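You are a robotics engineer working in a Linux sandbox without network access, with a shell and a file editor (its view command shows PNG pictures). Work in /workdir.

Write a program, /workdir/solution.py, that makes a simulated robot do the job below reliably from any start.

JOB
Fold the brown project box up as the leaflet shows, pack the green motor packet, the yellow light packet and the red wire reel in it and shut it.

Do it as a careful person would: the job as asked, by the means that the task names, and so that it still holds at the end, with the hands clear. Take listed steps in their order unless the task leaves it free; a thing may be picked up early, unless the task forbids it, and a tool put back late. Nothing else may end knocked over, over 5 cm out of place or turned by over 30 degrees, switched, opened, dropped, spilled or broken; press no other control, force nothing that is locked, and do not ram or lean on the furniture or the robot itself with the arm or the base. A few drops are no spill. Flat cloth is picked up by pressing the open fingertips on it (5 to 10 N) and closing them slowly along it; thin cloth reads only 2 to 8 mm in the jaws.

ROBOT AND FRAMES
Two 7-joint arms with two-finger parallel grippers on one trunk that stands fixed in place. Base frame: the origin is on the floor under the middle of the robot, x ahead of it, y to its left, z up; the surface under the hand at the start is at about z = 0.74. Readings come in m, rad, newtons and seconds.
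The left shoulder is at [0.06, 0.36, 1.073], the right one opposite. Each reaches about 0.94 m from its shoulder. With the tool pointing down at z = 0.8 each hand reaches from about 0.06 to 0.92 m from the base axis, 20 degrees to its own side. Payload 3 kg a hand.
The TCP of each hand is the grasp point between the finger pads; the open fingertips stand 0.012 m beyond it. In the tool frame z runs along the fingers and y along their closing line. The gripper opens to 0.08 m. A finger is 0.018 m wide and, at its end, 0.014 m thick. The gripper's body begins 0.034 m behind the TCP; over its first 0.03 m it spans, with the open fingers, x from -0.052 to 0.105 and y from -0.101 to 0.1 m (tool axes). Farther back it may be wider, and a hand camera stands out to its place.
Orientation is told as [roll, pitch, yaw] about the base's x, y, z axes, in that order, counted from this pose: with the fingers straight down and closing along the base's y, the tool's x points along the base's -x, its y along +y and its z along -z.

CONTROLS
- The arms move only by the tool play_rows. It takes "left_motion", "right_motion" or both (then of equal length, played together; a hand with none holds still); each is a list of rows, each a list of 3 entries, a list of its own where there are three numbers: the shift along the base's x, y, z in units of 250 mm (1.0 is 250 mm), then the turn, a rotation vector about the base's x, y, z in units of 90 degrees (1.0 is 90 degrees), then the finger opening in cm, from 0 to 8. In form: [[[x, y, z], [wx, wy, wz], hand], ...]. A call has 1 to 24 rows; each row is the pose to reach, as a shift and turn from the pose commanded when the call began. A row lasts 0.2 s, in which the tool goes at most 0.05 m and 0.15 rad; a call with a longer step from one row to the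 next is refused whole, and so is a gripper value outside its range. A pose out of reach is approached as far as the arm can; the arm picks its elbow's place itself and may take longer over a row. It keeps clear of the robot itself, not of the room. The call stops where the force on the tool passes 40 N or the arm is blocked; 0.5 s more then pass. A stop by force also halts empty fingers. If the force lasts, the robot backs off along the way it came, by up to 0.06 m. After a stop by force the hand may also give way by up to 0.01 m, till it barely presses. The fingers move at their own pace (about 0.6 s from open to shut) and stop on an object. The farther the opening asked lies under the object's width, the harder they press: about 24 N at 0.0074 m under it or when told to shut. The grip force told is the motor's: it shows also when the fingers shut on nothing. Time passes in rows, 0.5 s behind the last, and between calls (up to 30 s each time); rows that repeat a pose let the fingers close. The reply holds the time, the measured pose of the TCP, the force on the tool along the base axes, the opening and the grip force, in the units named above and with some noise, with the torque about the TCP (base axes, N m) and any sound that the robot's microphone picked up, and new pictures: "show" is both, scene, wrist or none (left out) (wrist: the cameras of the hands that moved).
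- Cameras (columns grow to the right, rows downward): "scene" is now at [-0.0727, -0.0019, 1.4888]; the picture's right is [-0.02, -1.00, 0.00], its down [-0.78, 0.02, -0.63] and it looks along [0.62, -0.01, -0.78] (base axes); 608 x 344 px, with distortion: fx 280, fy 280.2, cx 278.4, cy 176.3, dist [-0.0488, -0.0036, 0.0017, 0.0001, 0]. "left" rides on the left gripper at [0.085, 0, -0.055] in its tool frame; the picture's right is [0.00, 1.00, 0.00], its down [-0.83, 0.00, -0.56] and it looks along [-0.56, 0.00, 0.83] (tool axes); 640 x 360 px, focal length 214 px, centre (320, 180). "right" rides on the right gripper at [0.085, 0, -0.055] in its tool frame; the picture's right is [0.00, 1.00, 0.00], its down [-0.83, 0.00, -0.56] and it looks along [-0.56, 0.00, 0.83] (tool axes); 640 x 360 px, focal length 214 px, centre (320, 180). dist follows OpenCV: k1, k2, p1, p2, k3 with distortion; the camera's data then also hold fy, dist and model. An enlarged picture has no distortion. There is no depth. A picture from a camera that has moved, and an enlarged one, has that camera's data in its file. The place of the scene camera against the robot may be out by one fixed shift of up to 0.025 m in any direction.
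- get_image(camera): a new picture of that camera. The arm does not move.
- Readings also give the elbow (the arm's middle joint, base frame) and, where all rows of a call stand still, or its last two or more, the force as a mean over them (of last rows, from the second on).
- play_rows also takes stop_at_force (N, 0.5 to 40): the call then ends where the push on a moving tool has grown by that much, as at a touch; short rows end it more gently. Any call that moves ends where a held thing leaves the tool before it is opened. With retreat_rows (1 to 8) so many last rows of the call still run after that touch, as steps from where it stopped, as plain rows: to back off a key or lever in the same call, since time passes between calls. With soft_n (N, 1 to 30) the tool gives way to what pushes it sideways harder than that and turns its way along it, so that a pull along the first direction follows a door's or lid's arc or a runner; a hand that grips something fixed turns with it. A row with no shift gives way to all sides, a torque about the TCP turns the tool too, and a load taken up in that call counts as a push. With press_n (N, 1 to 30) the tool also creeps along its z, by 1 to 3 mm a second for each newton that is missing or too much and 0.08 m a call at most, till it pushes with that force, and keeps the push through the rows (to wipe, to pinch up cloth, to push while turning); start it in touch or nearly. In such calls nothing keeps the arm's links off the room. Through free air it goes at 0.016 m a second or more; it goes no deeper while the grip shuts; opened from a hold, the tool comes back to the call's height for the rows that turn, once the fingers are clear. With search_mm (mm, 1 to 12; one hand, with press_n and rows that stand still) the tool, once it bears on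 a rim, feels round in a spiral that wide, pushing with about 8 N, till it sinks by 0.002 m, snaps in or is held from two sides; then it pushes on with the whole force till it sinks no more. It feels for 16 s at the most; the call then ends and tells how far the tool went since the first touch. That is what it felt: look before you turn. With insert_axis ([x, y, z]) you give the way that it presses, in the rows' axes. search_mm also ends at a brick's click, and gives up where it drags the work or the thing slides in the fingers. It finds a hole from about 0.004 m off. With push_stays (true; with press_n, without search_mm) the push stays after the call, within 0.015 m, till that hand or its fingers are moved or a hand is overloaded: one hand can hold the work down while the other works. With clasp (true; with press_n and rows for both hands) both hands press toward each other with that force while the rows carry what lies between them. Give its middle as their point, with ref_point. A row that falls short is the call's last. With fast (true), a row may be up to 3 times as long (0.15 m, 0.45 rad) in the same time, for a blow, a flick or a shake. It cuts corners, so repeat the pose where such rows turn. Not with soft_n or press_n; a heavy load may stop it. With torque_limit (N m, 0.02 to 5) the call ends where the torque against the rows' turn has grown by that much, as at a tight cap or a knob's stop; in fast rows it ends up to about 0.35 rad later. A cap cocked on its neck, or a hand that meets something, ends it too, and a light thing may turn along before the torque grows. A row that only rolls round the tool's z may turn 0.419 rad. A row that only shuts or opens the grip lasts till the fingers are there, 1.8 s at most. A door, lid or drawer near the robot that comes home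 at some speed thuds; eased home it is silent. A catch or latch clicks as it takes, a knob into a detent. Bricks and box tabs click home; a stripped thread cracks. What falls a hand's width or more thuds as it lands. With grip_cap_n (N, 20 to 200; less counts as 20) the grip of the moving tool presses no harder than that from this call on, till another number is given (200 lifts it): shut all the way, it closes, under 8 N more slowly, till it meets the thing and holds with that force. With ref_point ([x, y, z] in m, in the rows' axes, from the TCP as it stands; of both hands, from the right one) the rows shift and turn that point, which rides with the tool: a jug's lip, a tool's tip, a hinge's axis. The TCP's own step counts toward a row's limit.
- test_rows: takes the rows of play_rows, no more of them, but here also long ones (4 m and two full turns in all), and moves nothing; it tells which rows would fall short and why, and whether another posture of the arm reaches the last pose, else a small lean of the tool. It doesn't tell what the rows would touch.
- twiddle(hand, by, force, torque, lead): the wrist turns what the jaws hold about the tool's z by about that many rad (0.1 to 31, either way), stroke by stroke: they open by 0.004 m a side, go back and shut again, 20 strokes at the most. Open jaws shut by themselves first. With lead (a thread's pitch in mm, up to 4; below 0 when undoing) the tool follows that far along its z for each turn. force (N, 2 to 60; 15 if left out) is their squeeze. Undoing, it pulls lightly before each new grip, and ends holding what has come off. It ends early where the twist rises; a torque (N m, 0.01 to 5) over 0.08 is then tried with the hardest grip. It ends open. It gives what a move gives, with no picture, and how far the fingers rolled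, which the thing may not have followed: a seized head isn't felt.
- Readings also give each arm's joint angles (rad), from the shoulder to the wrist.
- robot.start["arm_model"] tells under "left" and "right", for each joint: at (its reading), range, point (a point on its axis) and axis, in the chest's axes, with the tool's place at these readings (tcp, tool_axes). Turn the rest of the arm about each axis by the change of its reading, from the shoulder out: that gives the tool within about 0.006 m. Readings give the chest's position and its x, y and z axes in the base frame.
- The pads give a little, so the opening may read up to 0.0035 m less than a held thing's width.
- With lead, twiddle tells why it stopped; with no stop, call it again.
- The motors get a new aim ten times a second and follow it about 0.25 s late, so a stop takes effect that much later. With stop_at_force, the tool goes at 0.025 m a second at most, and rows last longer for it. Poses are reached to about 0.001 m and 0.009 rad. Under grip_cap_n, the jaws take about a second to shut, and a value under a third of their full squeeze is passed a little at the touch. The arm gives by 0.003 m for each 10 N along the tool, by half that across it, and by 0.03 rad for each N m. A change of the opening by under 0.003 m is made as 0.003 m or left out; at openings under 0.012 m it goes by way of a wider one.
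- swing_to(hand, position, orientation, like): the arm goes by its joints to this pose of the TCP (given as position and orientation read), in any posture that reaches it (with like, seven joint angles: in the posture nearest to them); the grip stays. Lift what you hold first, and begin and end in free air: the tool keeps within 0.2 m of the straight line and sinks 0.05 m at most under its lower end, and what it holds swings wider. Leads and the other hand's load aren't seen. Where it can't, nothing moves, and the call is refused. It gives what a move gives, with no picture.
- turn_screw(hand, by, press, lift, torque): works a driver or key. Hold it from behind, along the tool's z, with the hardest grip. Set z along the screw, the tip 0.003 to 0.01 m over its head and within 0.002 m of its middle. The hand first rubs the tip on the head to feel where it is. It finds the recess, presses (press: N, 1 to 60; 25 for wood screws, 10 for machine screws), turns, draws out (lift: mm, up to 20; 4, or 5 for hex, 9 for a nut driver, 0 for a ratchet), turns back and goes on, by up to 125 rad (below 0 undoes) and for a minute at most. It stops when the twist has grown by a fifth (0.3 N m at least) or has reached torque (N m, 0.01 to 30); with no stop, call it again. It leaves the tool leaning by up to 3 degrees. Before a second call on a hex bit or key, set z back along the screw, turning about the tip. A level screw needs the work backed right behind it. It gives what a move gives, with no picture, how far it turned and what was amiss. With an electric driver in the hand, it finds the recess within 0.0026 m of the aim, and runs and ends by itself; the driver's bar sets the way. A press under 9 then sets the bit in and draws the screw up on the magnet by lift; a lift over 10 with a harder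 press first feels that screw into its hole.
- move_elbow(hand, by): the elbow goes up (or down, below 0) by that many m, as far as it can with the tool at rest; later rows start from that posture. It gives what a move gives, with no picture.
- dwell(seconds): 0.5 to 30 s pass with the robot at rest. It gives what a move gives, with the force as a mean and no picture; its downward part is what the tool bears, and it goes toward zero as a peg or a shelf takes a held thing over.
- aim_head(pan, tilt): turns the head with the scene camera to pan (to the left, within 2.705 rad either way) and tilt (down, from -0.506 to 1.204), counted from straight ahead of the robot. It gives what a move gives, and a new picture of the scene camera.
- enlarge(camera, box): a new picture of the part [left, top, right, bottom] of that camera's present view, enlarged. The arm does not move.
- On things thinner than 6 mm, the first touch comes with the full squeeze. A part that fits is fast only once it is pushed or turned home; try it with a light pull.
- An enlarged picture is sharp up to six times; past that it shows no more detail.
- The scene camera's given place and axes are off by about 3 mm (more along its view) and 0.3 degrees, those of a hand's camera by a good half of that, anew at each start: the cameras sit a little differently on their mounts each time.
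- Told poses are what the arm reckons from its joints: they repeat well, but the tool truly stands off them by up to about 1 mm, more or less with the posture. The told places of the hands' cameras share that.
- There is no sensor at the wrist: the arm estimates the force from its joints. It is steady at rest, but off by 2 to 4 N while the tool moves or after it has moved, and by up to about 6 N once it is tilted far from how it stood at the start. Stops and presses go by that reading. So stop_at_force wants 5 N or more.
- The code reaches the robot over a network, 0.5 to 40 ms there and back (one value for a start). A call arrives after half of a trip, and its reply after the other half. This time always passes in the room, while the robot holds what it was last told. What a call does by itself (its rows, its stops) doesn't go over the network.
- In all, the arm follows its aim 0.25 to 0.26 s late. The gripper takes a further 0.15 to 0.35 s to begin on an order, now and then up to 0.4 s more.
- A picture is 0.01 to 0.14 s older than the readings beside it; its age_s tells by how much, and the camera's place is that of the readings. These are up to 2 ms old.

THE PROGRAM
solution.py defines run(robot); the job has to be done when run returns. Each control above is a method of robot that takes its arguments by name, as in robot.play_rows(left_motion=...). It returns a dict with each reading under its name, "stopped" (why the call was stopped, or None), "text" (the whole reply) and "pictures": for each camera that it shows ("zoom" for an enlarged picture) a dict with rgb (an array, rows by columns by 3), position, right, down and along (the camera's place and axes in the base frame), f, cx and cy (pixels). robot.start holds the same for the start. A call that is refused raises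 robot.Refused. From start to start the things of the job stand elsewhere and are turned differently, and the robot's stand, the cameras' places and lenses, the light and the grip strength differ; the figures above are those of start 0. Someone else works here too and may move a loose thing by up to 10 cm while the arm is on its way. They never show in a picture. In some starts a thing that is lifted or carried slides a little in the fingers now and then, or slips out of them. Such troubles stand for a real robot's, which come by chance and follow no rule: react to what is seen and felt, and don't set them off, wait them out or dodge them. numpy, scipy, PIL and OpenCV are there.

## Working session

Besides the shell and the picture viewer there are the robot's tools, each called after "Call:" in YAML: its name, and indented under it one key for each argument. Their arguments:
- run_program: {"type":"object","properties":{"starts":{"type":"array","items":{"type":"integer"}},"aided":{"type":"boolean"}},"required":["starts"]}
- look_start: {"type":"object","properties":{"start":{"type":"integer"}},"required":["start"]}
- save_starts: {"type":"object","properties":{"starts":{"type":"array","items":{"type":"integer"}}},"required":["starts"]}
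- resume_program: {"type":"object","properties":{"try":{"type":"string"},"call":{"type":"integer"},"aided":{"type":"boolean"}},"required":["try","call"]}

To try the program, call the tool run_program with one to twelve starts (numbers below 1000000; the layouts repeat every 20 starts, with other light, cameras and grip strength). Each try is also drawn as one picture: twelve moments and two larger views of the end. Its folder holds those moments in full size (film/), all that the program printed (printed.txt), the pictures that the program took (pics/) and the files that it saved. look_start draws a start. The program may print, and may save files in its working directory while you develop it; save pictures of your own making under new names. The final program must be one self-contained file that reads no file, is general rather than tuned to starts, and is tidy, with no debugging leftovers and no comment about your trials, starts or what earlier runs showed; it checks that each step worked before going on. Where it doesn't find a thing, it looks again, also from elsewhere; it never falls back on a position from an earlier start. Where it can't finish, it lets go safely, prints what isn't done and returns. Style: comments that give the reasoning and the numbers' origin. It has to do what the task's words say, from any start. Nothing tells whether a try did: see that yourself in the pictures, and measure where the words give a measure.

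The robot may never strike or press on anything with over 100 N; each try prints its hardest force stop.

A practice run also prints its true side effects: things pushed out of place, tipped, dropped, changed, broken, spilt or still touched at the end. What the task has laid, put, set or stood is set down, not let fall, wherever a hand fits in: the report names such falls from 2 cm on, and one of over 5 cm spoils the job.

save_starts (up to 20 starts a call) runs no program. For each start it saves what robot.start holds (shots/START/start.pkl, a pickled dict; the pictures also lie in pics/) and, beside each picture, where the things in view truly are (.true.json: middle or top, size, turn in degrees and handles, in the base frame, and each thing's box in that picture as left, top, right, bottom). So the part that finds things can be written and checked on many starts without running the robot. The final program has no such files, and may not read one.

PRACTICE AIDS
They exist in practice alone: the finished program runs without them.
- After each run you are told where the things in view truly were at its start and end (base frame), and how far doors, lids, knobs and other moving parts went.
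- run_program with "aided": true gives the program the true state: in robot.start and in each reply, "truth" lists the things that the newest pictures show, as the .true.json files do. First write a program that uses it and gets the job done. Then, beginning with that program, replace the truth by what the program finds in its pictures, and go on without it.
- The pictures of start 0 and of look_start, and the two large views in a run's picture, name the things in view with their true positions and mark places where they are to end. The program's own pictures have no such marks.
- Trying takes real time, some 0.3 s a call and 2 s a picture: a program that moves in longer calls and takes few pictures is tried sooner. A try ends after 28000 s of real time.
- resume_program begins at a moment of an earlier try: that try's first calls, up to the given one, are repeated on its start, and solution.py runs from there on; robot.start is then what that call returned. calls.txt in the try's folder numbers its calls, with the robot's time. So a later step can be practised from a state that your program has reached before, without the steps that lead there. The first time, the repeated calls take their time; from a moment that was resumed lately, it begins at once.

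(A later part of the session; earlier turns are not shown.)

```bash
cd /workdir && cat src/d_find.py dev/hook.py
```

```text
# ---------------------------------------------------------------- finding things

# Hues are log(red / green) and log(green / blue). The card's is given against the table's.
CARD_HUE = np.array([0.15, 0.18])
MIDDLE = 44.0       # Y of the flat blank's middle


def card_and_table(hue):
    """Where hues, counted from the table's, are those of card and of bare table. Card that lies
    in the shade of card is up to twice as brown; the robot is grey, so less brown than the table."""
    brown = hue @ CARD_HUE / (CARD_HUE @ CARD_HUE)
    off = abs(hue @ [CARD_HUE[1], -CARD_HUE[0]]) / np.linalg.norm(CARD_HUE)
    return (brown > 0.5) & (brown < 2.4) & (off < 0.1), (abs(brown) < 0.27) & (off < 0.05), brown < -0.35


class BoxView:
    """A picture of the box, to be held against the model."""

    def __init__(self, view, table_hue):
        self.view = view
        self.card, self.bare, robot = card_and_table(view.hue - table_hue)
        self.patches = ndimage.label(self.card)[0]
        self.brown = np.where(ndimage.binary_opening(robot), np.nan, view.brown)
        self.cut = self.brown - view.light / 2      # cut edges are both browner and darker than faces

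    def misfit(self, frame, angles, slack=0):
        """The area (mm2) where card shows in place of table or table in place of card, leaving out
        what lies within `slack` pixels of the model's outline. Brown that hangs together with
        nothing in that outline, as the leaflet's drawings, is not the box's."""
        cover = silhouette(self.view, box_solids(frame, angles))
        kernel = np.ones((2 * slack + 1,) * 2, np.uint8)
        ours = np.bincount(self.patches[self.card & (cover > 0)], minlength=self.patches.max() + 1) > 0
        wrong = self.bare & (cv2.erode(cover, kernel) > 0) | ours[self.patches] & (cv2.dilate(cover, kernel) == 0)
        return wrong.sum() / self.view.scale(frame.c) ** 2

    def cut_edges(self, frame, angles, name):
        """The length (mm) over which that panel's edges lie on lines that look like cut edges."""
        total, scale = 0.0, self.view.scale(frame.c)
        uv = self.view.project(box_solids(frame, angles)[list(PANELS).index(name)].reshape(2, -1, 3).mean(0))
        for a, b in zip(uv, np.roll(uv, -1, 0)):
            length = np.linalg.norm(b - a)
            pieces = int(length / scale / 8)      # the flutes make a dash every 8 mm or so
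            if pieces:
                line = np.linspace(a, b, 8 * pieces).reshape(pieces, 8, 2)
                normal = (b - a)[::-1] * [1, -1] / length
                left, on, right = (View.sample(self.cut, line + 3.2 * scale * d * normal).mean(1) for d in (-1, 0, 1))
                total += 8 * np.nansum(np.clip((on - np.maximum(left, right)) / 0.2, 0, 1))
        return total

    def crease(self, frame, angles, name):
        """The angles with that crease's fitted anew. The lid's direction shows much better than the
        back wall's, so it is kept while that is tried."""
        def turned(angle):
            lid = angles.get('lid', 0) + (angles.get(name, 0) - angle) * (name == 'back wall')
            return {**angles, 'lid': lid, name: angle}

        def fit(angle):
            # Where a panel shows only by its edge, the angle that was expected wins a near tie.
            return (self.cut_edges(frame, turned(angle), name) - self.misfit(frame, turned(angle)) / 10
                    - 0.15 * abs(angle - angles.get(name, 0)))
        rough = max(np.arange(-14 if name.endswith(' ear') else 0, 126, 2.0), key=fit)
        return turned(max(rough + np.arange(-1.5, 2, 0.5), key=fit))

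    def place(self, frame, angles, loose, reaches):
        """The box's frame, with the `loose` creases left some play, and the share of its outline that fits."""
        def shape(x):
            return box_solids(Frame(*x[:3]), {**angles, **dict(zip(loose, x[3:]))})
        x, share = align([(self.view, self.brown, lambda x: self.view.fix)], shape,
                         [*frame.c[:2], frame.yaw, *map(angles.get, loose)],
                         [reaches[0], reaches[0], reaches[0] / 2] + [3] * len(loose), reaches)
        return Frame(*x[:3]), share[0]


class TopView:
    """The table as seen from straight above, with rows along x and columns along y."""
    STEP = 4.0

    def __init__(self, view):
        x, y = np.meshgrid(np.arange(120, 1100, self.STEP), np.arange(-700, 700, self.STEP), indexing='ij')
        self.xy, self.eye = np.dstack([x, y]), view.place
        uv = view.project(np.dstack([x, y, np.full_like(x, TABLE)]))
        hue = np.nan_to_num(view.sample(view.hue, uv), nan=9.0)
        light = np.nan_to_num(view.sample(ndimage.gaussian_filter(view.light, 1), uv))
        # Most of what lies in front of the robot is bare table, so the commonest hue is its hue.
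        ahead = (abs(x - 570) < 200) & (abs(y) < 380)
        self.table_hue = np.median(hue[ahead], 0)
        for _ in range(6):
            like = np.linalg.norm(hue - self.table_hue, axis=2) < 0.07
            self.table_hue = hue[like & ahead].mean(0)
        self.card = card_and_table(hue - self.table_hue)[0]
        # The floor has the table's hue but little more than half its brightness.
        self.bare = card_and_table(ndimage.gaussian_filter(hue - self.table_hue, (1, 1, 0)))[1] & (
            light > np.median(light[like & ahead]) - 0.3)

    def cell(self, point):
        cell = np.round((np.asarray(point)[..., :2] - self.xy[0, 0]) / self.STEP).astype(int)
        return np.clip(cell, 0, np.array(self.card.shape) - 1)

    def cover(self, frame, angles):
        """The cells that the box hides from the camera."""
        mask = np.zeros(self.card.shape, np.uint8)
        for corners in box_solids(frame, angles):
            shadow = self.eye + (corners - self.eye) * (TABLE - self.eye[2]) / (corners[:, 2:] - self.eye[2])
            cv2.fillConvexPoly(mask, cv2.convexHull(self.cell(shadow)[:, ::-1].astype(np.int32)), 1)
        return mask > 0

    def box(self, angles, near):
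        """The box's rough place, by matching the shape that it would show at `near`, and the share
        of that shape that matches."""
        best, half = (0.0, None), 62
        row, column = self.cell(near)
        card = np.pad(self.card, half).astype(np.float32)
        for yaw in range(0, 360, 5):
            shift = about('z', yaw)[:2, 1] * MIDDLE
            mask = np.pad(self.cover(Frame(*(self.xy[row, column] - shift), yaw), angles), half)
            mask = mask[row:row + 2 * half + 1, column:column + 2 * half + 1]
            pattern = 2.0 * mask - ndimage.binary_dilation(mask, iterations=5)
            score = cv2.matchTemplate(card, pattern.astype(np.float32), cv2.TM_CCORR) / mask.sum()
            if score.max() > best[0]:
                best = (score.max(), Frame(*(self.xy[np.unravel_index(score.argmax(), score.shape)] - shift), yaw))
        return best[::-1]

    def room(self, frame, spots):
        """The x of the table's front edge and, for each cell, how far it is from the other edges
        and from all but the job's things (below zero: how far within them)."""
        ours = self.cover(frame, {})
        for spot in spots:
            ours |= np.linalg.norm(self.xy - spot[:2], axis=2) < 45
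        table = ndimage.binary_opening(self.bare, iterations=2)
        # The things' shadows count as table too.
        parts, _ = ndimage.label(table | ndimage.binary_dilation(ours, iterations=4))
        free = parts == parts[tuple(self.cell(frame.c))]
        edge = ((free & table).sum(1) > 200 / self.STEP).argmax()
        free[:edge + 4] = True
        free = ndimage.binary_closing(np.pad(free, 2, 'edge'), iterations=2)[2:-2, 2:-2]
        # The table's front face and its rounded edge show as the first 20 mm.
        return self.xy[edge, 0, 0] + 20, self.STEP * (ndimage.distance_transform_edt(free) - ndimage.distance_transform_edt(~free))


# A thing's pixels are those whose hue, weighed by `tint`, passes `least`: about halfway between its
# own and those of card and table. The slots keep 4 mm between things, fingers and walls.
Item = namedtuple('Item', 'name size tint least hand slot')
ITEMS = (Item('green motor packet', (58, 38, 20), (-1.0, 0.0), 0.15, 'left', (38, -13)),
         Item('yellow light packet', (55, 36, 18), (-0.3, 1.0), 0.5, 'left', (-38, -13)),
         Item('red wire reel', (42, 42, 20), (1.0, -0.6), 0.27, 'right', (0, 32)))
Found = namedtuple('Found', 'frame size')       # the frame's X runs along the thing's length


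def item_solid(frame, size, floor):
    if size[0] == size[1]:
        # Only the reel's label and wire are red; its white flanges stand 3 mm beyond them.
        outline = (size[0] / 2 - 3) * unit(np.arange(0, 360, 30)).T
    else:
        outline = whole((size[0] / 2, -size[1] / 2), (size[0] / 2, size[1] / 2))
    return frame.place(slab(outline, size[2]) + [0, 0, floor])


def overlap(a, b):
    """Shared area over joint area of two convex outlines."""
    a, b = (cv2.convexHull(np.float32(points)) for points in (a, b))
    shared = cv2.intersectConvexConvex(a, b)[0]
    return shared / max(cv2.contourArea(a) + cv2.contourArea(b) - shared, 1.0)


def find_item(view, item, near, within, floor=0.0):
    """The thing of that colour and shape that lies within this distance of `near`, or None."""
    tints = {other: view.hue @ np.float32(other.tint) - other.least for other in ITEMS}
    tint = tints[item]
    mask = (tint > 0) & (tint == np.max(list(tints.values()), 0)) & (view.light > 2.6)
    gap = max(1, round(3 * view.scale(near)))           # bridges the lettering
    parts, _ = ndimage.label(ndimage.binary_dilation(ndimage.binary_opening(mask), iterations=gap))
    length, width, height = item.size
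    lying = [item.size] if length == width else [item.size, (length, height, width)]
    best = (0.6, None)
    for k, window in enumerate(ndimage.find_objects(parts), 1):
        pixels = np.argwhere(mask[window] & (parts[window] == k))[:, ::-1] + [window[1].start, window[0].start]
        if len(pixels) < 15:
            continue
        hull = cv2.convexHull(np.float32(pixels))[:, 0]
        middle = (hull.min(0) + hull.max(0)) / 2
        for size in lying:
            place = view.on_plane(middle, TABLE + floor + size[2] / 2)
            if np.linalg.norm((place - near)[:2]) > within:
                continue
            for yaw in range(0, 180, 10):
                frame = Frame(*place[:2], yaw)
                # A packet is taken to stand on its side only where that fits clearly better.
                score = overlap(hull, view.project(item_solid(frame, size, floor))) - 0.08 * (size != item.size)
                if score > best[0]:
                    best = (score, Found(frame, size))
    if best[1] is None:
        return None
    frame, size = best[1]
    x, _ = align([(view, tint, lambda x: view.fix)], lambda x: [item_solid(Frame(*x), size, floor)],
                 [*frame.c[:2], frame.yaw], (3, 3, 8), (4, 3, 2), 0.2)
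    return Found(Frame(*x), size)




# ================= development hook (not part of the final program)
import pickle, zlib, base64, os
np.set_printoptions(precision=1, suppress=True, linewidth=250)
OURS = ['brown project box'] + [i.name for i in ITEMS]
class Dev: n = 0; truth = {}; fresh = set(); log = open('log.txt', 'w'); t = 0; job = None; frm = None
def L(*a): print('#%d t%.0f' % (Dev.n, Dev.t), *a, file=Dev.log, flush=True)
def tname(n): return 'brown project box ' + n.replace('near wing', 'left lid wing').replace('far wing', 'right lid wing').replace('near ', 'left ').replace('far ', 'right ').replace('flap', 'lid flap')
def ab(n): return {'floor': 'FL', 'flap': 'Fp', 'lid': 'Li', 'far wing': 'fW', 'near wing': 'nW'}.get(n) or ''.join(w[0] if w in ('near', 'far') else w[0].upper() for w in n.split())
def tangles(): return {n: Dev.truth[tname(n)]['now'] for n in PANELS if tname(n) in Dev.truth}
def tbox():
    b = Dev.truth.get('brown project box')
    return b and Frame(b['centre'][0] * 1000, b['centre'][1] * 1000, b['yaw'])
def note(r):
    Dev.t = r.get('time_s', Dev.t); Dev.fresh = set()
    for t in r.get('truth') or []:
        old = Dev.truth.get(t['name'])
        if old and t['name'] in OURS and np.linalg.norm(np.subtract(t['centre'], old['centre'])) > .02 and min(np.linalg.norm(np.subtract(t['centre'], Dev.job.arms.readings[h + '_position'])) for h in SIDE) > .05 and 'inside' not in t['name']:
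            L('MOVED', t['name'], old['centre'], t['centre'])
        Dev.truth[t['name']] = t; Dev.fresh.add(t['name'])
_call = Arms.call
def call(self, control, **a):
    r = _call(self, control, **a); Dev.n += 1; note(r)
    if r.get('stopped'): L('STOP', r['stopped'][:110], hands())
    for l in r['text'].split('\n'):
        if l.startswith('heard'): L(l[:100])
    if control == 'play_rows':
        for l in r['text'].split('\n'):
            if not re.match(r'(left_|right_|chest|head|time_s|heard|stopped|truth|(left|right) joints allow|played|nothing|stops so far)', l) and l.strip(): L('TEXT', l[:300])
    if VERBOSE and control in ('play_rows', 'dwell'): L('   ', hands(), angs(), joints(self) if VERBOSE > 1 else '')
    return r
Arms.call = call
_play = Arms.play
def joints(self): return ' '.join('%s[%s] e%s' % (h[0], I(np.degrees(self.readings[h + '_joint angles'])), I(1000 * np.array(self.readings[h + '_elbow']))) for h in SIDE)
def play(self, ways, **k):
    try: return _play(self, ways, **k)
    except Upset as u:
        if 'short' in str(u):
            L('SHORT', hands(), 'lag', [I(self.lag(h)) for h in ways], joints(self))
            try: L('TEST', self.robot.test_rows(**{h + '_motion': [[[0, 0, 0], [0, 0, 0], self.aim[h].o / 10]] for h in ways})['text'][:400]); Dev.n += 1
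            except Exception as e: L('TEST', e)
        raise
Arms.play = play
I = lambda v: ','.join('%d' % round(x) for x in v)
def hands():
    j = Dev.job; F = tbox() or j.box
    return ' '.join('%s %s o%.0f F%s' % (h[0], I(F.local(j.arms.pose(h).p)), j.arms.pose(h).o, I(np.array(j.arms.readings[h + '_contact_force']) @ F.R)) for h in SIDE)
def angs(): return ' '.join('%s%.0f' % (ab(n), a) for n, a in tangles().items() if abs(a) > 1.5 and not (n in Dev.job.locked and abs(a - 90) < 3.5))
def err():
    j = Dev.job; T = tbox()
    return 'box %s y%.1f' % (I(j.box.c[:2]), j.box.yaw) + (' e%s %.1f' % (T.local(j.box.c)[:2], wrap(j.box.yaw - T.yaw)) + (' TILT%g' % Dev.truth['brown project box']['tilt'] if Dev.truth['brown project box']['tilt'] else '') if T else '')
_place = BoxView.place
def place(self, frame, angles, loose, reaches):
    r = _place(self, frame, angles, loose, reaches); Dev.share = r[1]; Dev.mis = self.misfit(r[0], angles, 4); return r
BoxView.place = place
_look = Bench.look
def look(self, *creases):
    self.follow(); before = dict(box=(*self.box.c[:2], self.box.yaw), angles=dict(self.angles), loose=self.loose(), creases=creases, fix=self.fix['scene'], hue=self.table_hue, held=bool(self.held))
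    try: _look(self, *creases)
    finally:
        T = tangles(); B = tbox()
        pickle.dump(dict(before, truth=T, tbox=B and (*B.c[:2], B.yaw)), open('look_%03d.pkl' % Dev.n, 'wb'))
        L('look', err(), 'sh%.2f mis%.0f' % (Dev.share, Dev.mis), ' '.join('%s=%.0f/%s' % (ab(n), self.angles.get(n, 0), '%.0f' % T[n] if n in T else '?') for n in creases), '|', angs() if creases else '')
Bench.look = look
_align = align
def align(views, *a, **k):
    x, s = _align(views, *a, **k)
    if len(views) > 3: L('calib', (100 * s).round(), x[3:6], x[6:9] * 1000, x[9:12], x[15:18])
    return x, s
_find = find_item
def find_item(view, item, near, within, floor=0.0):
    f = _find(view, item, near, within, floor); t = Dev.truth.get(item.name)
    L('find', item.name.split()[0], 'f%.0f' % view.picture['f'], f and '%s y%.0f h%d' % (I(f.frame.c[:2]), f.frame.yaw, f.size[2]), t and f and 'e%s %.0f' % (f.frame.c[:2] - np.array(t['centre'][:2]) * 1000, wrap(2 * (f.frame.yaw - t['yaw'])) / 2), t and 'z%.0f t%g' % (t['centre'][2] * 1000 - 740, t['tilt']))
    return f
Job.find_item = staticmethod(find_item)
_edge = Folder.press_edge
def press_edge(self, *a):
    f = _edge(self, *a); L('edge felt %.1f' % f, hands()); return f
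Folder.press_edge = press_edge
_print = print
def print(*a, **k):
    if 'file' not in k: L('PRINT', *a)
    _print(*a, **k)
def freeze(j):
    fr = lambda F: F and (*F.c[:2], F.yaw)
    return dict(n=Dev.n, t=Dev.t, fix=j.fix, hue=j.table_hue, box=fr(j.box), angles=j.angles, locked=j.locked, work=fr(j.work), edge=j.edge, room=None if j.room is None else np.clip(j.room, -100, 100).astype('i1'),
                found={i.name: (fr(f.frame), f.size) for i, f in j.found.items() if f}, held=j.held and (*j.held[:2], tuple(j.held[2]), fr(j.held[3])), aim={h: tuple(q) for h, q in j.arms.aim.items()}, clicks=j.arms.clicks,
                scene=j.scene and {k: v for k, v in j.scene.picture.items() if k != 'rgb'}, truth=Dev.truth)
def thaw(j, s):
    Dev.n = s['n']; Dev.truth = s['truth']; j.fix = s['fix']; j.table_hue = s['hue']; j.box = Frame(*s['box']); j.angles = s['angles']; j.locked = s['locked']; j.work = Frame(*s['work']); j.edge = s['edge']; j.room = s['room'].astype(float)
    j.found = {i: Found(Frame(*s['found'][i.name][0]), s['found'][i.name][1]) for i in ITEMS if i.name in s['found']}
    j.held = s['held'] and (*s['held'][:2], Pose(*s['held'][2]), Frame(*s['held'][3])); j.arms.aim = {h: Pose(*q) for h, q in s['aim'].items()}; j.arms.clicks = s['clicks']
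    j.scene = View(dict(s['scene'], rgb=np.full((344, 608, 3), 99, 'u1')), j.fix['scene']); j.top = TopView(j.scene)
_attempt = Bench.attempt
def attempt(self, what, *a, **k):
    if Dev.job is None:
        Dev.job = self; note(self.arms.readings)
        if STATES and self.arms.readings['time_s'] > 0:
            ss = [(pickle.loads(zlib.decompress(base64.b64decode(s))), w) for s, w in STATES]
            s, Dev.frm = min(ss, key=lambda sw: sum(np.linalg.norm(sw[0]['aim'][h][0] - self.arms.pose(h).p) for h in SIDE) + abs(sw[0].get('t', Dev.t) - Dev.t))
            thaw(self, s)
    if Dev.frm and Dev.frm not in what: return
    Dev.frm = None
    open('state_%03d_%s.b64' % (Dev.n, what.replace(' ', '_')), 'wb').write(base64.b64encode(zlib.compress(pickle.dumps(freeze(self)))))
    if UNTIL and UNTIL in what: L('END', err(), angs()); raise StopIteration
    L('==', what, joints(self.arms) if VERBOSE else ''); _attempt(self, what, *a, **k)
    if 'things' in what: L('work', I(self.work.c[:2]), 'edge', self.edge, err())
Bench.attempt = attempt
_run = run
def run(robot):
    try: _run(robot)
    except StopIteration: return
    Dev.job.box_view(Dev.job.box, 60); B = tbox()
    L('FINAL', err(), angs(), B and [(I(B.local(np.array(t['centre']) * 1000)), t['tilt']) for t in [Dev.truth.get(i.name) for i in ITEMS] if t])
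```

```bash
cd /workdir && W=200 dev/lg 068 19 "== fold the near wing" | head -70; ls runs/068*; ls runs/068*/pics | head -40; cat dev/x2.py dev/x1.py
```

```text
#205 t400 == fold the near wing l[-63,25,78,152,-50,33,-30] e201,457,1351 r[-63,49,58,151,-45,12,-61] e245,-565,1247
#206 t404     l -141,211,130 o50 F2,0,-2 r 0,-46,51 o80 F1,3,31 IW86 BW47 Li16 nBE90 fBE90 
#207 t407     l -107,114,89 o3 F0,-2,2 r 0,-46,51 o80 F0,3,30 IW86 BW46 Li17 nBE90 fBE90 
#208 t410     l -81,95,99 o3 F-2,-2,-1 r 0,-46,51 o80 F0,3,30 IW86 BW45 Li18 nBE90 nW102 fBE90 
#209 t415     l -80,95,99 o3 F-1,-1,-1 r 1,-46,51 o80 F1,3,30 IW86 BW45 Li18 nBE90 nW101 fBE90 
#210 t417     l -96,97,98 o3 F1,-3,-1 r 0,-46,51 o80 F1,3,30 IW86 BW46 Li17 nBE90 nW60 fBE90 
#211 t418     l -104,102,141 o26 F0,-1,-1 r 0,-46,51 o80 F1,3,30 IW86 BW46 Li16 nBE90 nW57 fBE90 
#212 t420     l -119,115,136 o44 F0,0,0 r 0,-45,51 o80 F1,3,29 IW86 BW46 Li16 nBE90 nW57 fBE90 
#213 t425     l -94,106,103 o19 F-5,-1,1 r -2,-42,50 o79 F8,2,27 IW86 BW60 Li16 nBE90 nW80 fBE90 
#214 t427     l -96,108,101 o13 F-3,-2,3 r -2,-39,49 o79 F7,1,27 IW86 BW57 Li18 nBE90 nW77 fBE90 
#215 t438     l -98,107,101 o13 F-3,-2,3 r -2,-39,50 o79 F5,2,27 IW86 BW57 Li18 nBE90 nW72 fBE90 
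#216 t442     l -182,193,130 o50 F1,-3,-1 r -2,-39,50 o79 F4,2,27 IW86 BW48 Li16 nBE90 nW57 fBE90 
#217 t445     l -61,337,101 o80 F-1,-2,-1 r -2,-39,50 o79 F5,3,26 IW86 BW48 Li16 nBE90 nW57 fBE90 
#218 t445 look box 456,-147 y-6.0 e[-0.1  1.3] -0.0 sh0.79 mis90 Li=12/16 BW=50/48 nW=56/57 | IW86 BW48 Li16 nBE90 nW57 fBE90
#218 t445 PRINT Not yet able to fold the near wing.
#219 t450     l -140,211,130 o50 F1,-1,-2 r -2,-39,49 o79 F4,3,27 IW86 BW48 Li16 nBE90 nW57 fBE90 
#220 t455     l -93,109,102 o18 F-3,0,1 r -3,-35,49 o80 F4,1,26 IW86 BW59 Li16 nBE90 nW77 fBE90 
#221 t457     l -97,111,101 o11 F-5,-2,4 r -5,-32,49 o80 F4,1,26 IW86 BW55 Li18 nBE90 nW80 fBE90 
#222 t468     l -98,110,101 o11 F-4,-2,3 r -5,-31,49 o80 F4,1,26 IW86 BW55 Li18 nBE90 nW77 fBE90 
#223 t472     l -184,191,131 o50 F2,-1,-2 r -5,-31,49 o80 F2,-1,28 WT94 IW86 BW48 Li16 nBE90 nW57 fBE90 
#224 t475     l -117,326,100 o80 F-1,-2,0 r -5,-31,49 o80 F4,0,27 WT94 IW86 BW48 Li16 nBE90 nW57 fBE90 
#225 t475 look box 463,-156 y-15.6 e[-0.6  2.1] 0.4 sh0.68 mis5776 Li=8/16 BW=53/48 nW=56/57 | WT94 IW86 BW48 Li16 nBE90 nW57 fBE90
#225 t475 PRINT Not yet able to fold the near wing.
#226 t480     l -142,212,130 o50 F1,-1,0 r -5,-31,49 o80 F3,0,27 WT94 IW86 BW47 Li16 nBE90 nW57 fBE90 
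#227 t486     l -93,109,103 o19 F-5,-1,0 r -8,-28,49 o80 F3,-1,27 WT94 IW86 BW59 Li16 nBE90 nW78 fBE90 
#228 t487     l -98,110,102 o11 F-4,0,2 r -9,-25,49 o80 F3,0,26 WT94 IW86 BW55 Li17 nBE90 nW79 fBE90 
#229 t499     l -98,109,102 o11 F-4,0,2 r -10,-25,49 o80 F3,0,27 WT94 IW86 BW55 Li18 nBE90 nW76 fBE90 
#230 t502     l -183,193,130 o50 F0,-1,0 r -10,-25,49 o80 F2,0,26 WT94 IW86 BW48 Li16 nBE90 nW57 fBE90 
#231 t506     l -158,307,100 o80 F0,-3,0 r -9,-25,49 o80 F0,0,26 WT94 IW85 BW48 Li16 nBE90 nW57 fBE90 
#232 t506 look box 468,-166 y-24.3 e[-0.4  1.7] 0.7 sh0.56 mis4515 Li=6/16 BW=55/48 nW=53/57 | WT94 IW85 BW48 Li16 nBE90 nW57 fBE90
#232 t506 PRINT Not yet able to fold the near wing.
#233 t512     l -143,210,130 o50 F1,1,0 r -9,-25,49 o80 F0,1,26 WT94 IW85 BW47 Li16 nBE90 nW57 fBE90 
#234 t517     l -94,106,104 o19 F-5,-1,1 r -12,-23,49 o80 F0,1,25 WT94 IW85 BW59 Li16 nBE90 nW79 fBE90 
#235 t518     l -97,108,102 o10 F-4,-1,3 r -14,-20,49 o80 F0,1,25 WT94 IW85 BW55 Li18 nBE90 nW78 fBE90 
#236 t530     l -98,109,102 o10 F-3,-1,3 r -14,-19,49 o80 F0,2,25 WT94 IW85 BW55 Li19 nBE90 nW75 fBE90 
#237 t533     l -183,191,130 o50 F1,-1,-1 r -14,-20,49 o80 F1,2,26 WT94 IW85 BW48 Li16 nBE90 nW57 fBE90 
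#238 t538     l -196,280,100 o80 F1,-2,-1 r -14,-20,49 o80 F0,2,27 WT94 IW85 BW48 Li16 nBE90 nW57 fBE90 
#239 t538 look box 472,-177 y-34.0 e[-0.1  0.8] -0.0 sh0.66 mis499 Li=14/16 BW=52/48 nW=53/57 | WT94 IW85 BW48 Li16 nBE90 nW57 fBE90
#239 t538 PRINT Not yet able to fold the near wing.
#239 t538 PRINT Not done: fold the near wing; fold the far wing; fold the flap; pack the green motor packet; pack the yellow light packet; pack the red wire reel; shut the box.
#240 t540     l -196,280,110 o80 F1,-2,-2 r -14,-20,49 o80 F0,3,26 WT94 IW85 BW48 Li16 nBE90 nW57 fBE90 
#241 t542     l -195,280,110 o80 F1,-1,-1 r -15,-20,103 o80 F0,1,1 WT94 IW85 BW47 Li16 nBE90 nW57 fBE90 
#242 t544     l -342,468,230 o80 F1,-1,0 r 105,-196,224 o80 F1,2,1 WT94 IW85 BW47 Li16 nBE90 nW57 fBE90 
#243 t546     l -341,467,230 o80 F1,-1,0 r 104,-196,223 o80 F2,2,2 WT94 IW85 BW47 Li16 nBE90 nW57 fBE90 
#244 t546     l -341,467,230 o80 F1,-1,0 r 106,-196,229 o80 F1,2,2 WT94 IW85 BW47 Li16 nBE90 nW57 fBE90 
#245 t546 FINAL box 472,-177 y-34.0 e[-0.1  0.8] -0.0 WT94 IW85 BW47 Li16 nBE90 nW57 fBE90 [('-327,411,10', 0), ('-214,487,9', 0), ('137,-122,10', 0)]
calls.txt
film
film.png
log.txt
look_218.pkl
look_225.pkl
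look_232.pkl
look_239.pkl
pics
printed.txt
solution.py
state_205_fold_the_near_wing.b64
247_zoom.json
247_zoom.png
261_zoom.json
261_zoom.png
270_zoom.json
270_zoom.png
278_zoom.json
278_zoom.png
286_zoom.json
286_zoom.png
292_zoom.json
292_zoom.png

_mv = Arms.move
def mv(self, hand, poses, **k):
    if len(poses) == 15 and k.get('pinching') and poses[0].o == 44:
        for i, q in enumerate(poses):
            _mv(self, hand, [q], **k)
            if i in (0, 2, 3, 4, 5, 7, 10): self.call('get_image', camera='left'); L('pic', i, angs())
        raise StopIteration
    return _mv(self, hand, poses, **k)
Arms.move = mv
_pl = Arms.play
def play2(self, ways, **k):
    try: return _pl(self, ways, **k)
    except Upset: raise StopIteration
Arms.play = play2
```

```bash
cd /workdir && ls start0/pics pics | head -60; ls shots/0 shots/0/pics 2>/dev/null | head
```

```text
pics:
all.png
blank.png
leaf.png
leaf4.png
m.png

start0/pics:
000_left.json
000_left.png
000_right.json
000_right.png
000_scene.json
000_scene.png
shots/0:
pics
start.pkl

shots/0/pics:
000_left.json
000_left.png
000_left.true.json
000_right.json
000_right.png
```

View /workdir/pics/leaf.png

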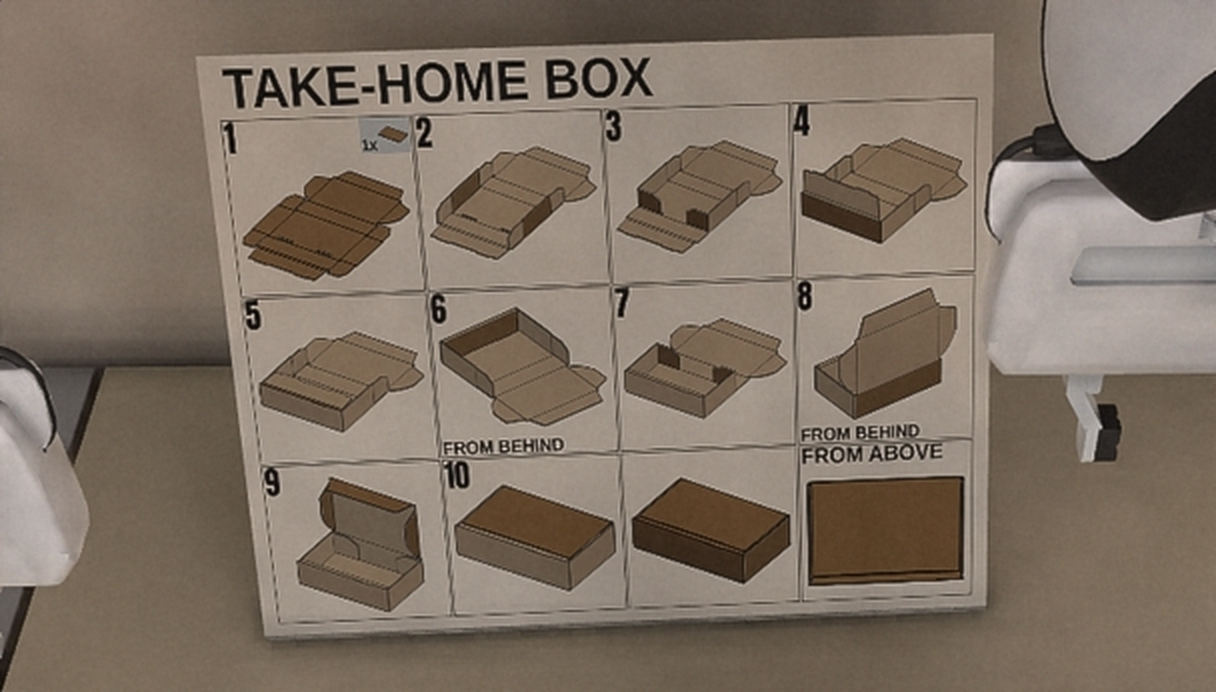

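View /workdir/runs/068_start19/film.png

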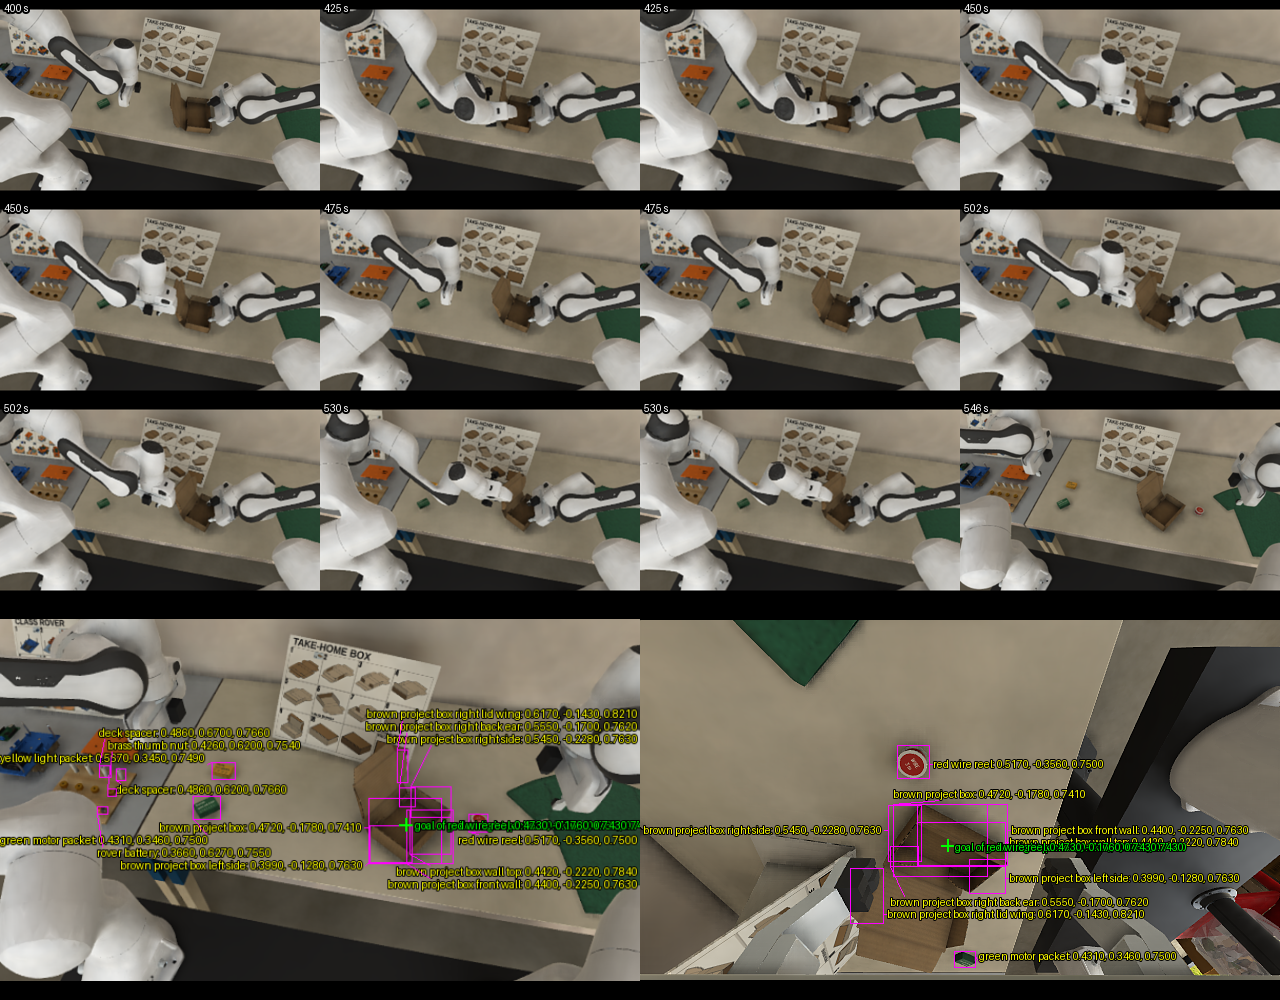

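```bash
cd /workdir && sed -n '/def fold_wing/,/def fold_flap/p' runs/067_start19/solution.py | sed -n '8,45p'; W=150 dev/lg 067 19 "== fold the near wing" | head -50; ls runs/067_start19/pics
```

```text
        def astride(u, o, behind=0, up=0):
            """The fingertips' inner corner u beyond the crease, the rear pad `behind` the lid. The
            hand leans out so that its body clears the flap."""
            return self.riding('lid', {}, [end * (84.7 + u + HALF * cosd(27)), 173 + up, o / 2 - behind], turn, o, 27 * end)
        beside = self.box.pose(end * 140, 210, 130, turn, 50)
        self.arms.travel(70, left=beside)
        if self.angles.get(name, 0) < 40:
            # The lid gives way to a push, but not to a twist.
            now = self.angles.get(name, 0)
            self.arms.move('left', [gripping(now, 50, back) for back in (45, 20, 0)] + [gripping(now, 0)])
            self.arms.move('left', [gripping(a, 0) for a in np.linspace(now, 102, 15)], pinching=True)
            self.arms.wait(4)
            self.arms.move('left', [gripping(a, 0) for a in (88, 74, 60)], pinching=True)
            self.arms.move('left', [gripping(60, 26)] * 3 + [gripping(60, 26, back) for back in (15, 45)], pinching=True)
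            self.arms.move('left', [gripping(30, 44, 45)])
        # One finger now pushes the wing along the lid, then the two pinch it to 160 degrees.
        self.arms.move('left', [astride(*row) for row in (
            (46, 44, 26, 15), (36, 44, 26), (26, 44, 26), (18, 44, 26), (10, 44, 26), (3, 44, 26), (-3, 44, 26), (-3, 32, 14),
            (-4, 22, 4), (-4, 22, 4), (-9, 22, 2), (-14, 18), (-17, 18), (-17 - 2 * number, 13), (-17 - 2 * number, 13))], pinching=True)
        self.arms.wait(CREEP)
        self.arms.move('left', [astride(*row) for row in (
            (-17, 22, 2), (-12, 34, 10), (0, 44, 22), (25, 44, 24))] + [beside], pinching=True)
        self.step_aside('left')
        self.angles[name] = 94
        self.look('lid', 'back wall', name)
        return self.angles[name] > 88 - number

    def fold_flap(self, number):
#205 t400 == fold the near wing l[-63,25,78,152,-50,33,-30] e201,457,1351 r[-63,49,58,151,-45,12,-61] e245,-565,1247
#206 t404     l -141,211,130 o50 F2,0,-2 r 0,-46,51 o80 F1,3,31 IW86 BW47 Li16 nBE90 fBE90 
#207 t407     l -107,114,89 o3 F0,-2,2 r 0,-46,51 o80 F0,3,30 IW86 BW46 Li17 nBE90 fBE90 
#208 t410     l -81,94,98 o3 F0,-1,0 r 0,-46,51 o80 F0,3,30 IW86 BW45 Li18 nBE90 nW102 fBE90 
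#209 t415     l -80,94,98 o3 F0,-1,0 r 1,-46,51 o80 F0,3,30 IW86 BW45 Li18 nBE90 nW102 fBE90 
#210 t417     l -96,97,97 o3 F0,-2,-1 r 0,-46,51 o80 F0,3,31 IW86 BW46 Li17 nBE90 nW60 fBE90 
#211 t418     l -104,102,142 o26 F0,-1,-1 r 0,-46,51 o80 F1,3,30 IW86 BW46 Li16 nBE90 nW57 fBE90 
#212 t420     l -119,115,136 o44 F0,-1,1 r 0,-45,51 o80 F0,3,30 IW86 BW46 Li16 nBE90 nW57 fBE90 
#213 t422     l -139,130,111 o44 F0,-2,0 r 0,-46,51 o80 F1,3,30 IW86 BW46 Li16 nBE90 nW57 fBE90 
#214 t422 pic 0 IW86 BW46 Li16 nBE90 nW57 fBE90
#215 t422     l -130,123,97 o44 F-1,-1,2 r 0,-46,51 o80 F0,3,30 IW86 BW46 Li16 nBE90 nW57 fBE90 
#216 t423     l -119,123,98 o44 F-1,-2,2 r 0,-46,51 o80 F0,2,30 IW86 BW46 Li16 nBE90 nW57 fBE90 
#217 t423 pic 2 IW86 BW46 Li16 nBE90 nW57 fBE90
#218 t424     l -112,124,97 o44 F-1,-1,0 r 0,-46,51 o80 F0,2,30 IW86 BW46 Li15 nBE90 nW60 fBE90 
#219 t424 pic 3 IW86 BW46 Li15 nBE90 nW61 fBE90
#220 t424     l -104,123,98 o44 F-2,-1,2 r 0,-46,51 o80 F1,3,29 IW86 BW46 Li15 nBE90 nW74 fBE90 
#221 t424 pic 4 IW86 BW46 Li15 nBE90 nW74 fBE90
#222 t425     l -97,124,97 o44 F-2,-1,2 r 0,-45,51 o80 F0,2,30 IW86 BW46 Li15 nBE90 nW86 fBE90 
#223 t425 pic 5 IW86 BW46 Li15 nBE90 nW86 fBE90
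#224 t426     l -90,123,97 o44 F-1,-2,1 r 0,-46,51 o80 F0,2,30 IW86 BW46 Li14 nBE90 nW59 fBE90 
#225 t427     l -90,118,100 o32 F0,-1,0 r 0,-46,51 o80 F1,2,30 IW86 BW46 Li14 nBE90 nW55 fBE90 
#226 t427 pic 7 IW86 BW46 Li14 nBE90 nW55 fBE90
#227 t428     l -89,114,102 o22 F-1,0,1 r 0,-46,51 o80 F0,2,30 IW86 BW46 Li15 nBE90 nW43 fBE90 
#228 t429     l -89,114,102 o22 F-1,0,1 r 0,-46,51 o80 F0,2,30 IW86 BW46 Li15 nBE90 nW43 fBE90 
#229 t430     l -84,112,103 o22 F0,-1,1 r 0,-46,51 o80 F0,2,30 IW86 BW46 Li15 nBE90 nW45 fBE90 
#230 t430 pic 10 IW86 BW47 Li15 nBE90 nW45 fBE90
#231 t431     l -79,112,102 o18 F-1,-1,1 r 0,-46,51 o80 F1,2,30 IW86 BW48 Li15 nBE90 nW45 fBE90 
#232 t432     l -77,112,103 o18 F-1,-2,1 r 0,-46,51 o80 F-1,2,31 IW86 BW48 Li15 nBE90 nW45 fBE90 
#233 t433     l -76,114,102 o13 F-2,-3,0 r 0,-46,51 o80 F0,3,30 IW86 BW48 Li15 nBE90 nW45 fBE90 
#234 t434     l -76,114,102 o13 F-2,-3,0 r 0,-46,51 o80 F0,3,30 IW86 BW48 Li15 nBE90 nW45 fBE90 
246_zoom.json
246_zoom.png
256_left.json
256_left.png
259_left.json
259_left.png
261_left.json
261_left.png
263_left.json
263_left.png
265_left.json
265_left.png
268_left.json
268_left.png
272_left.json
272_left.png
```

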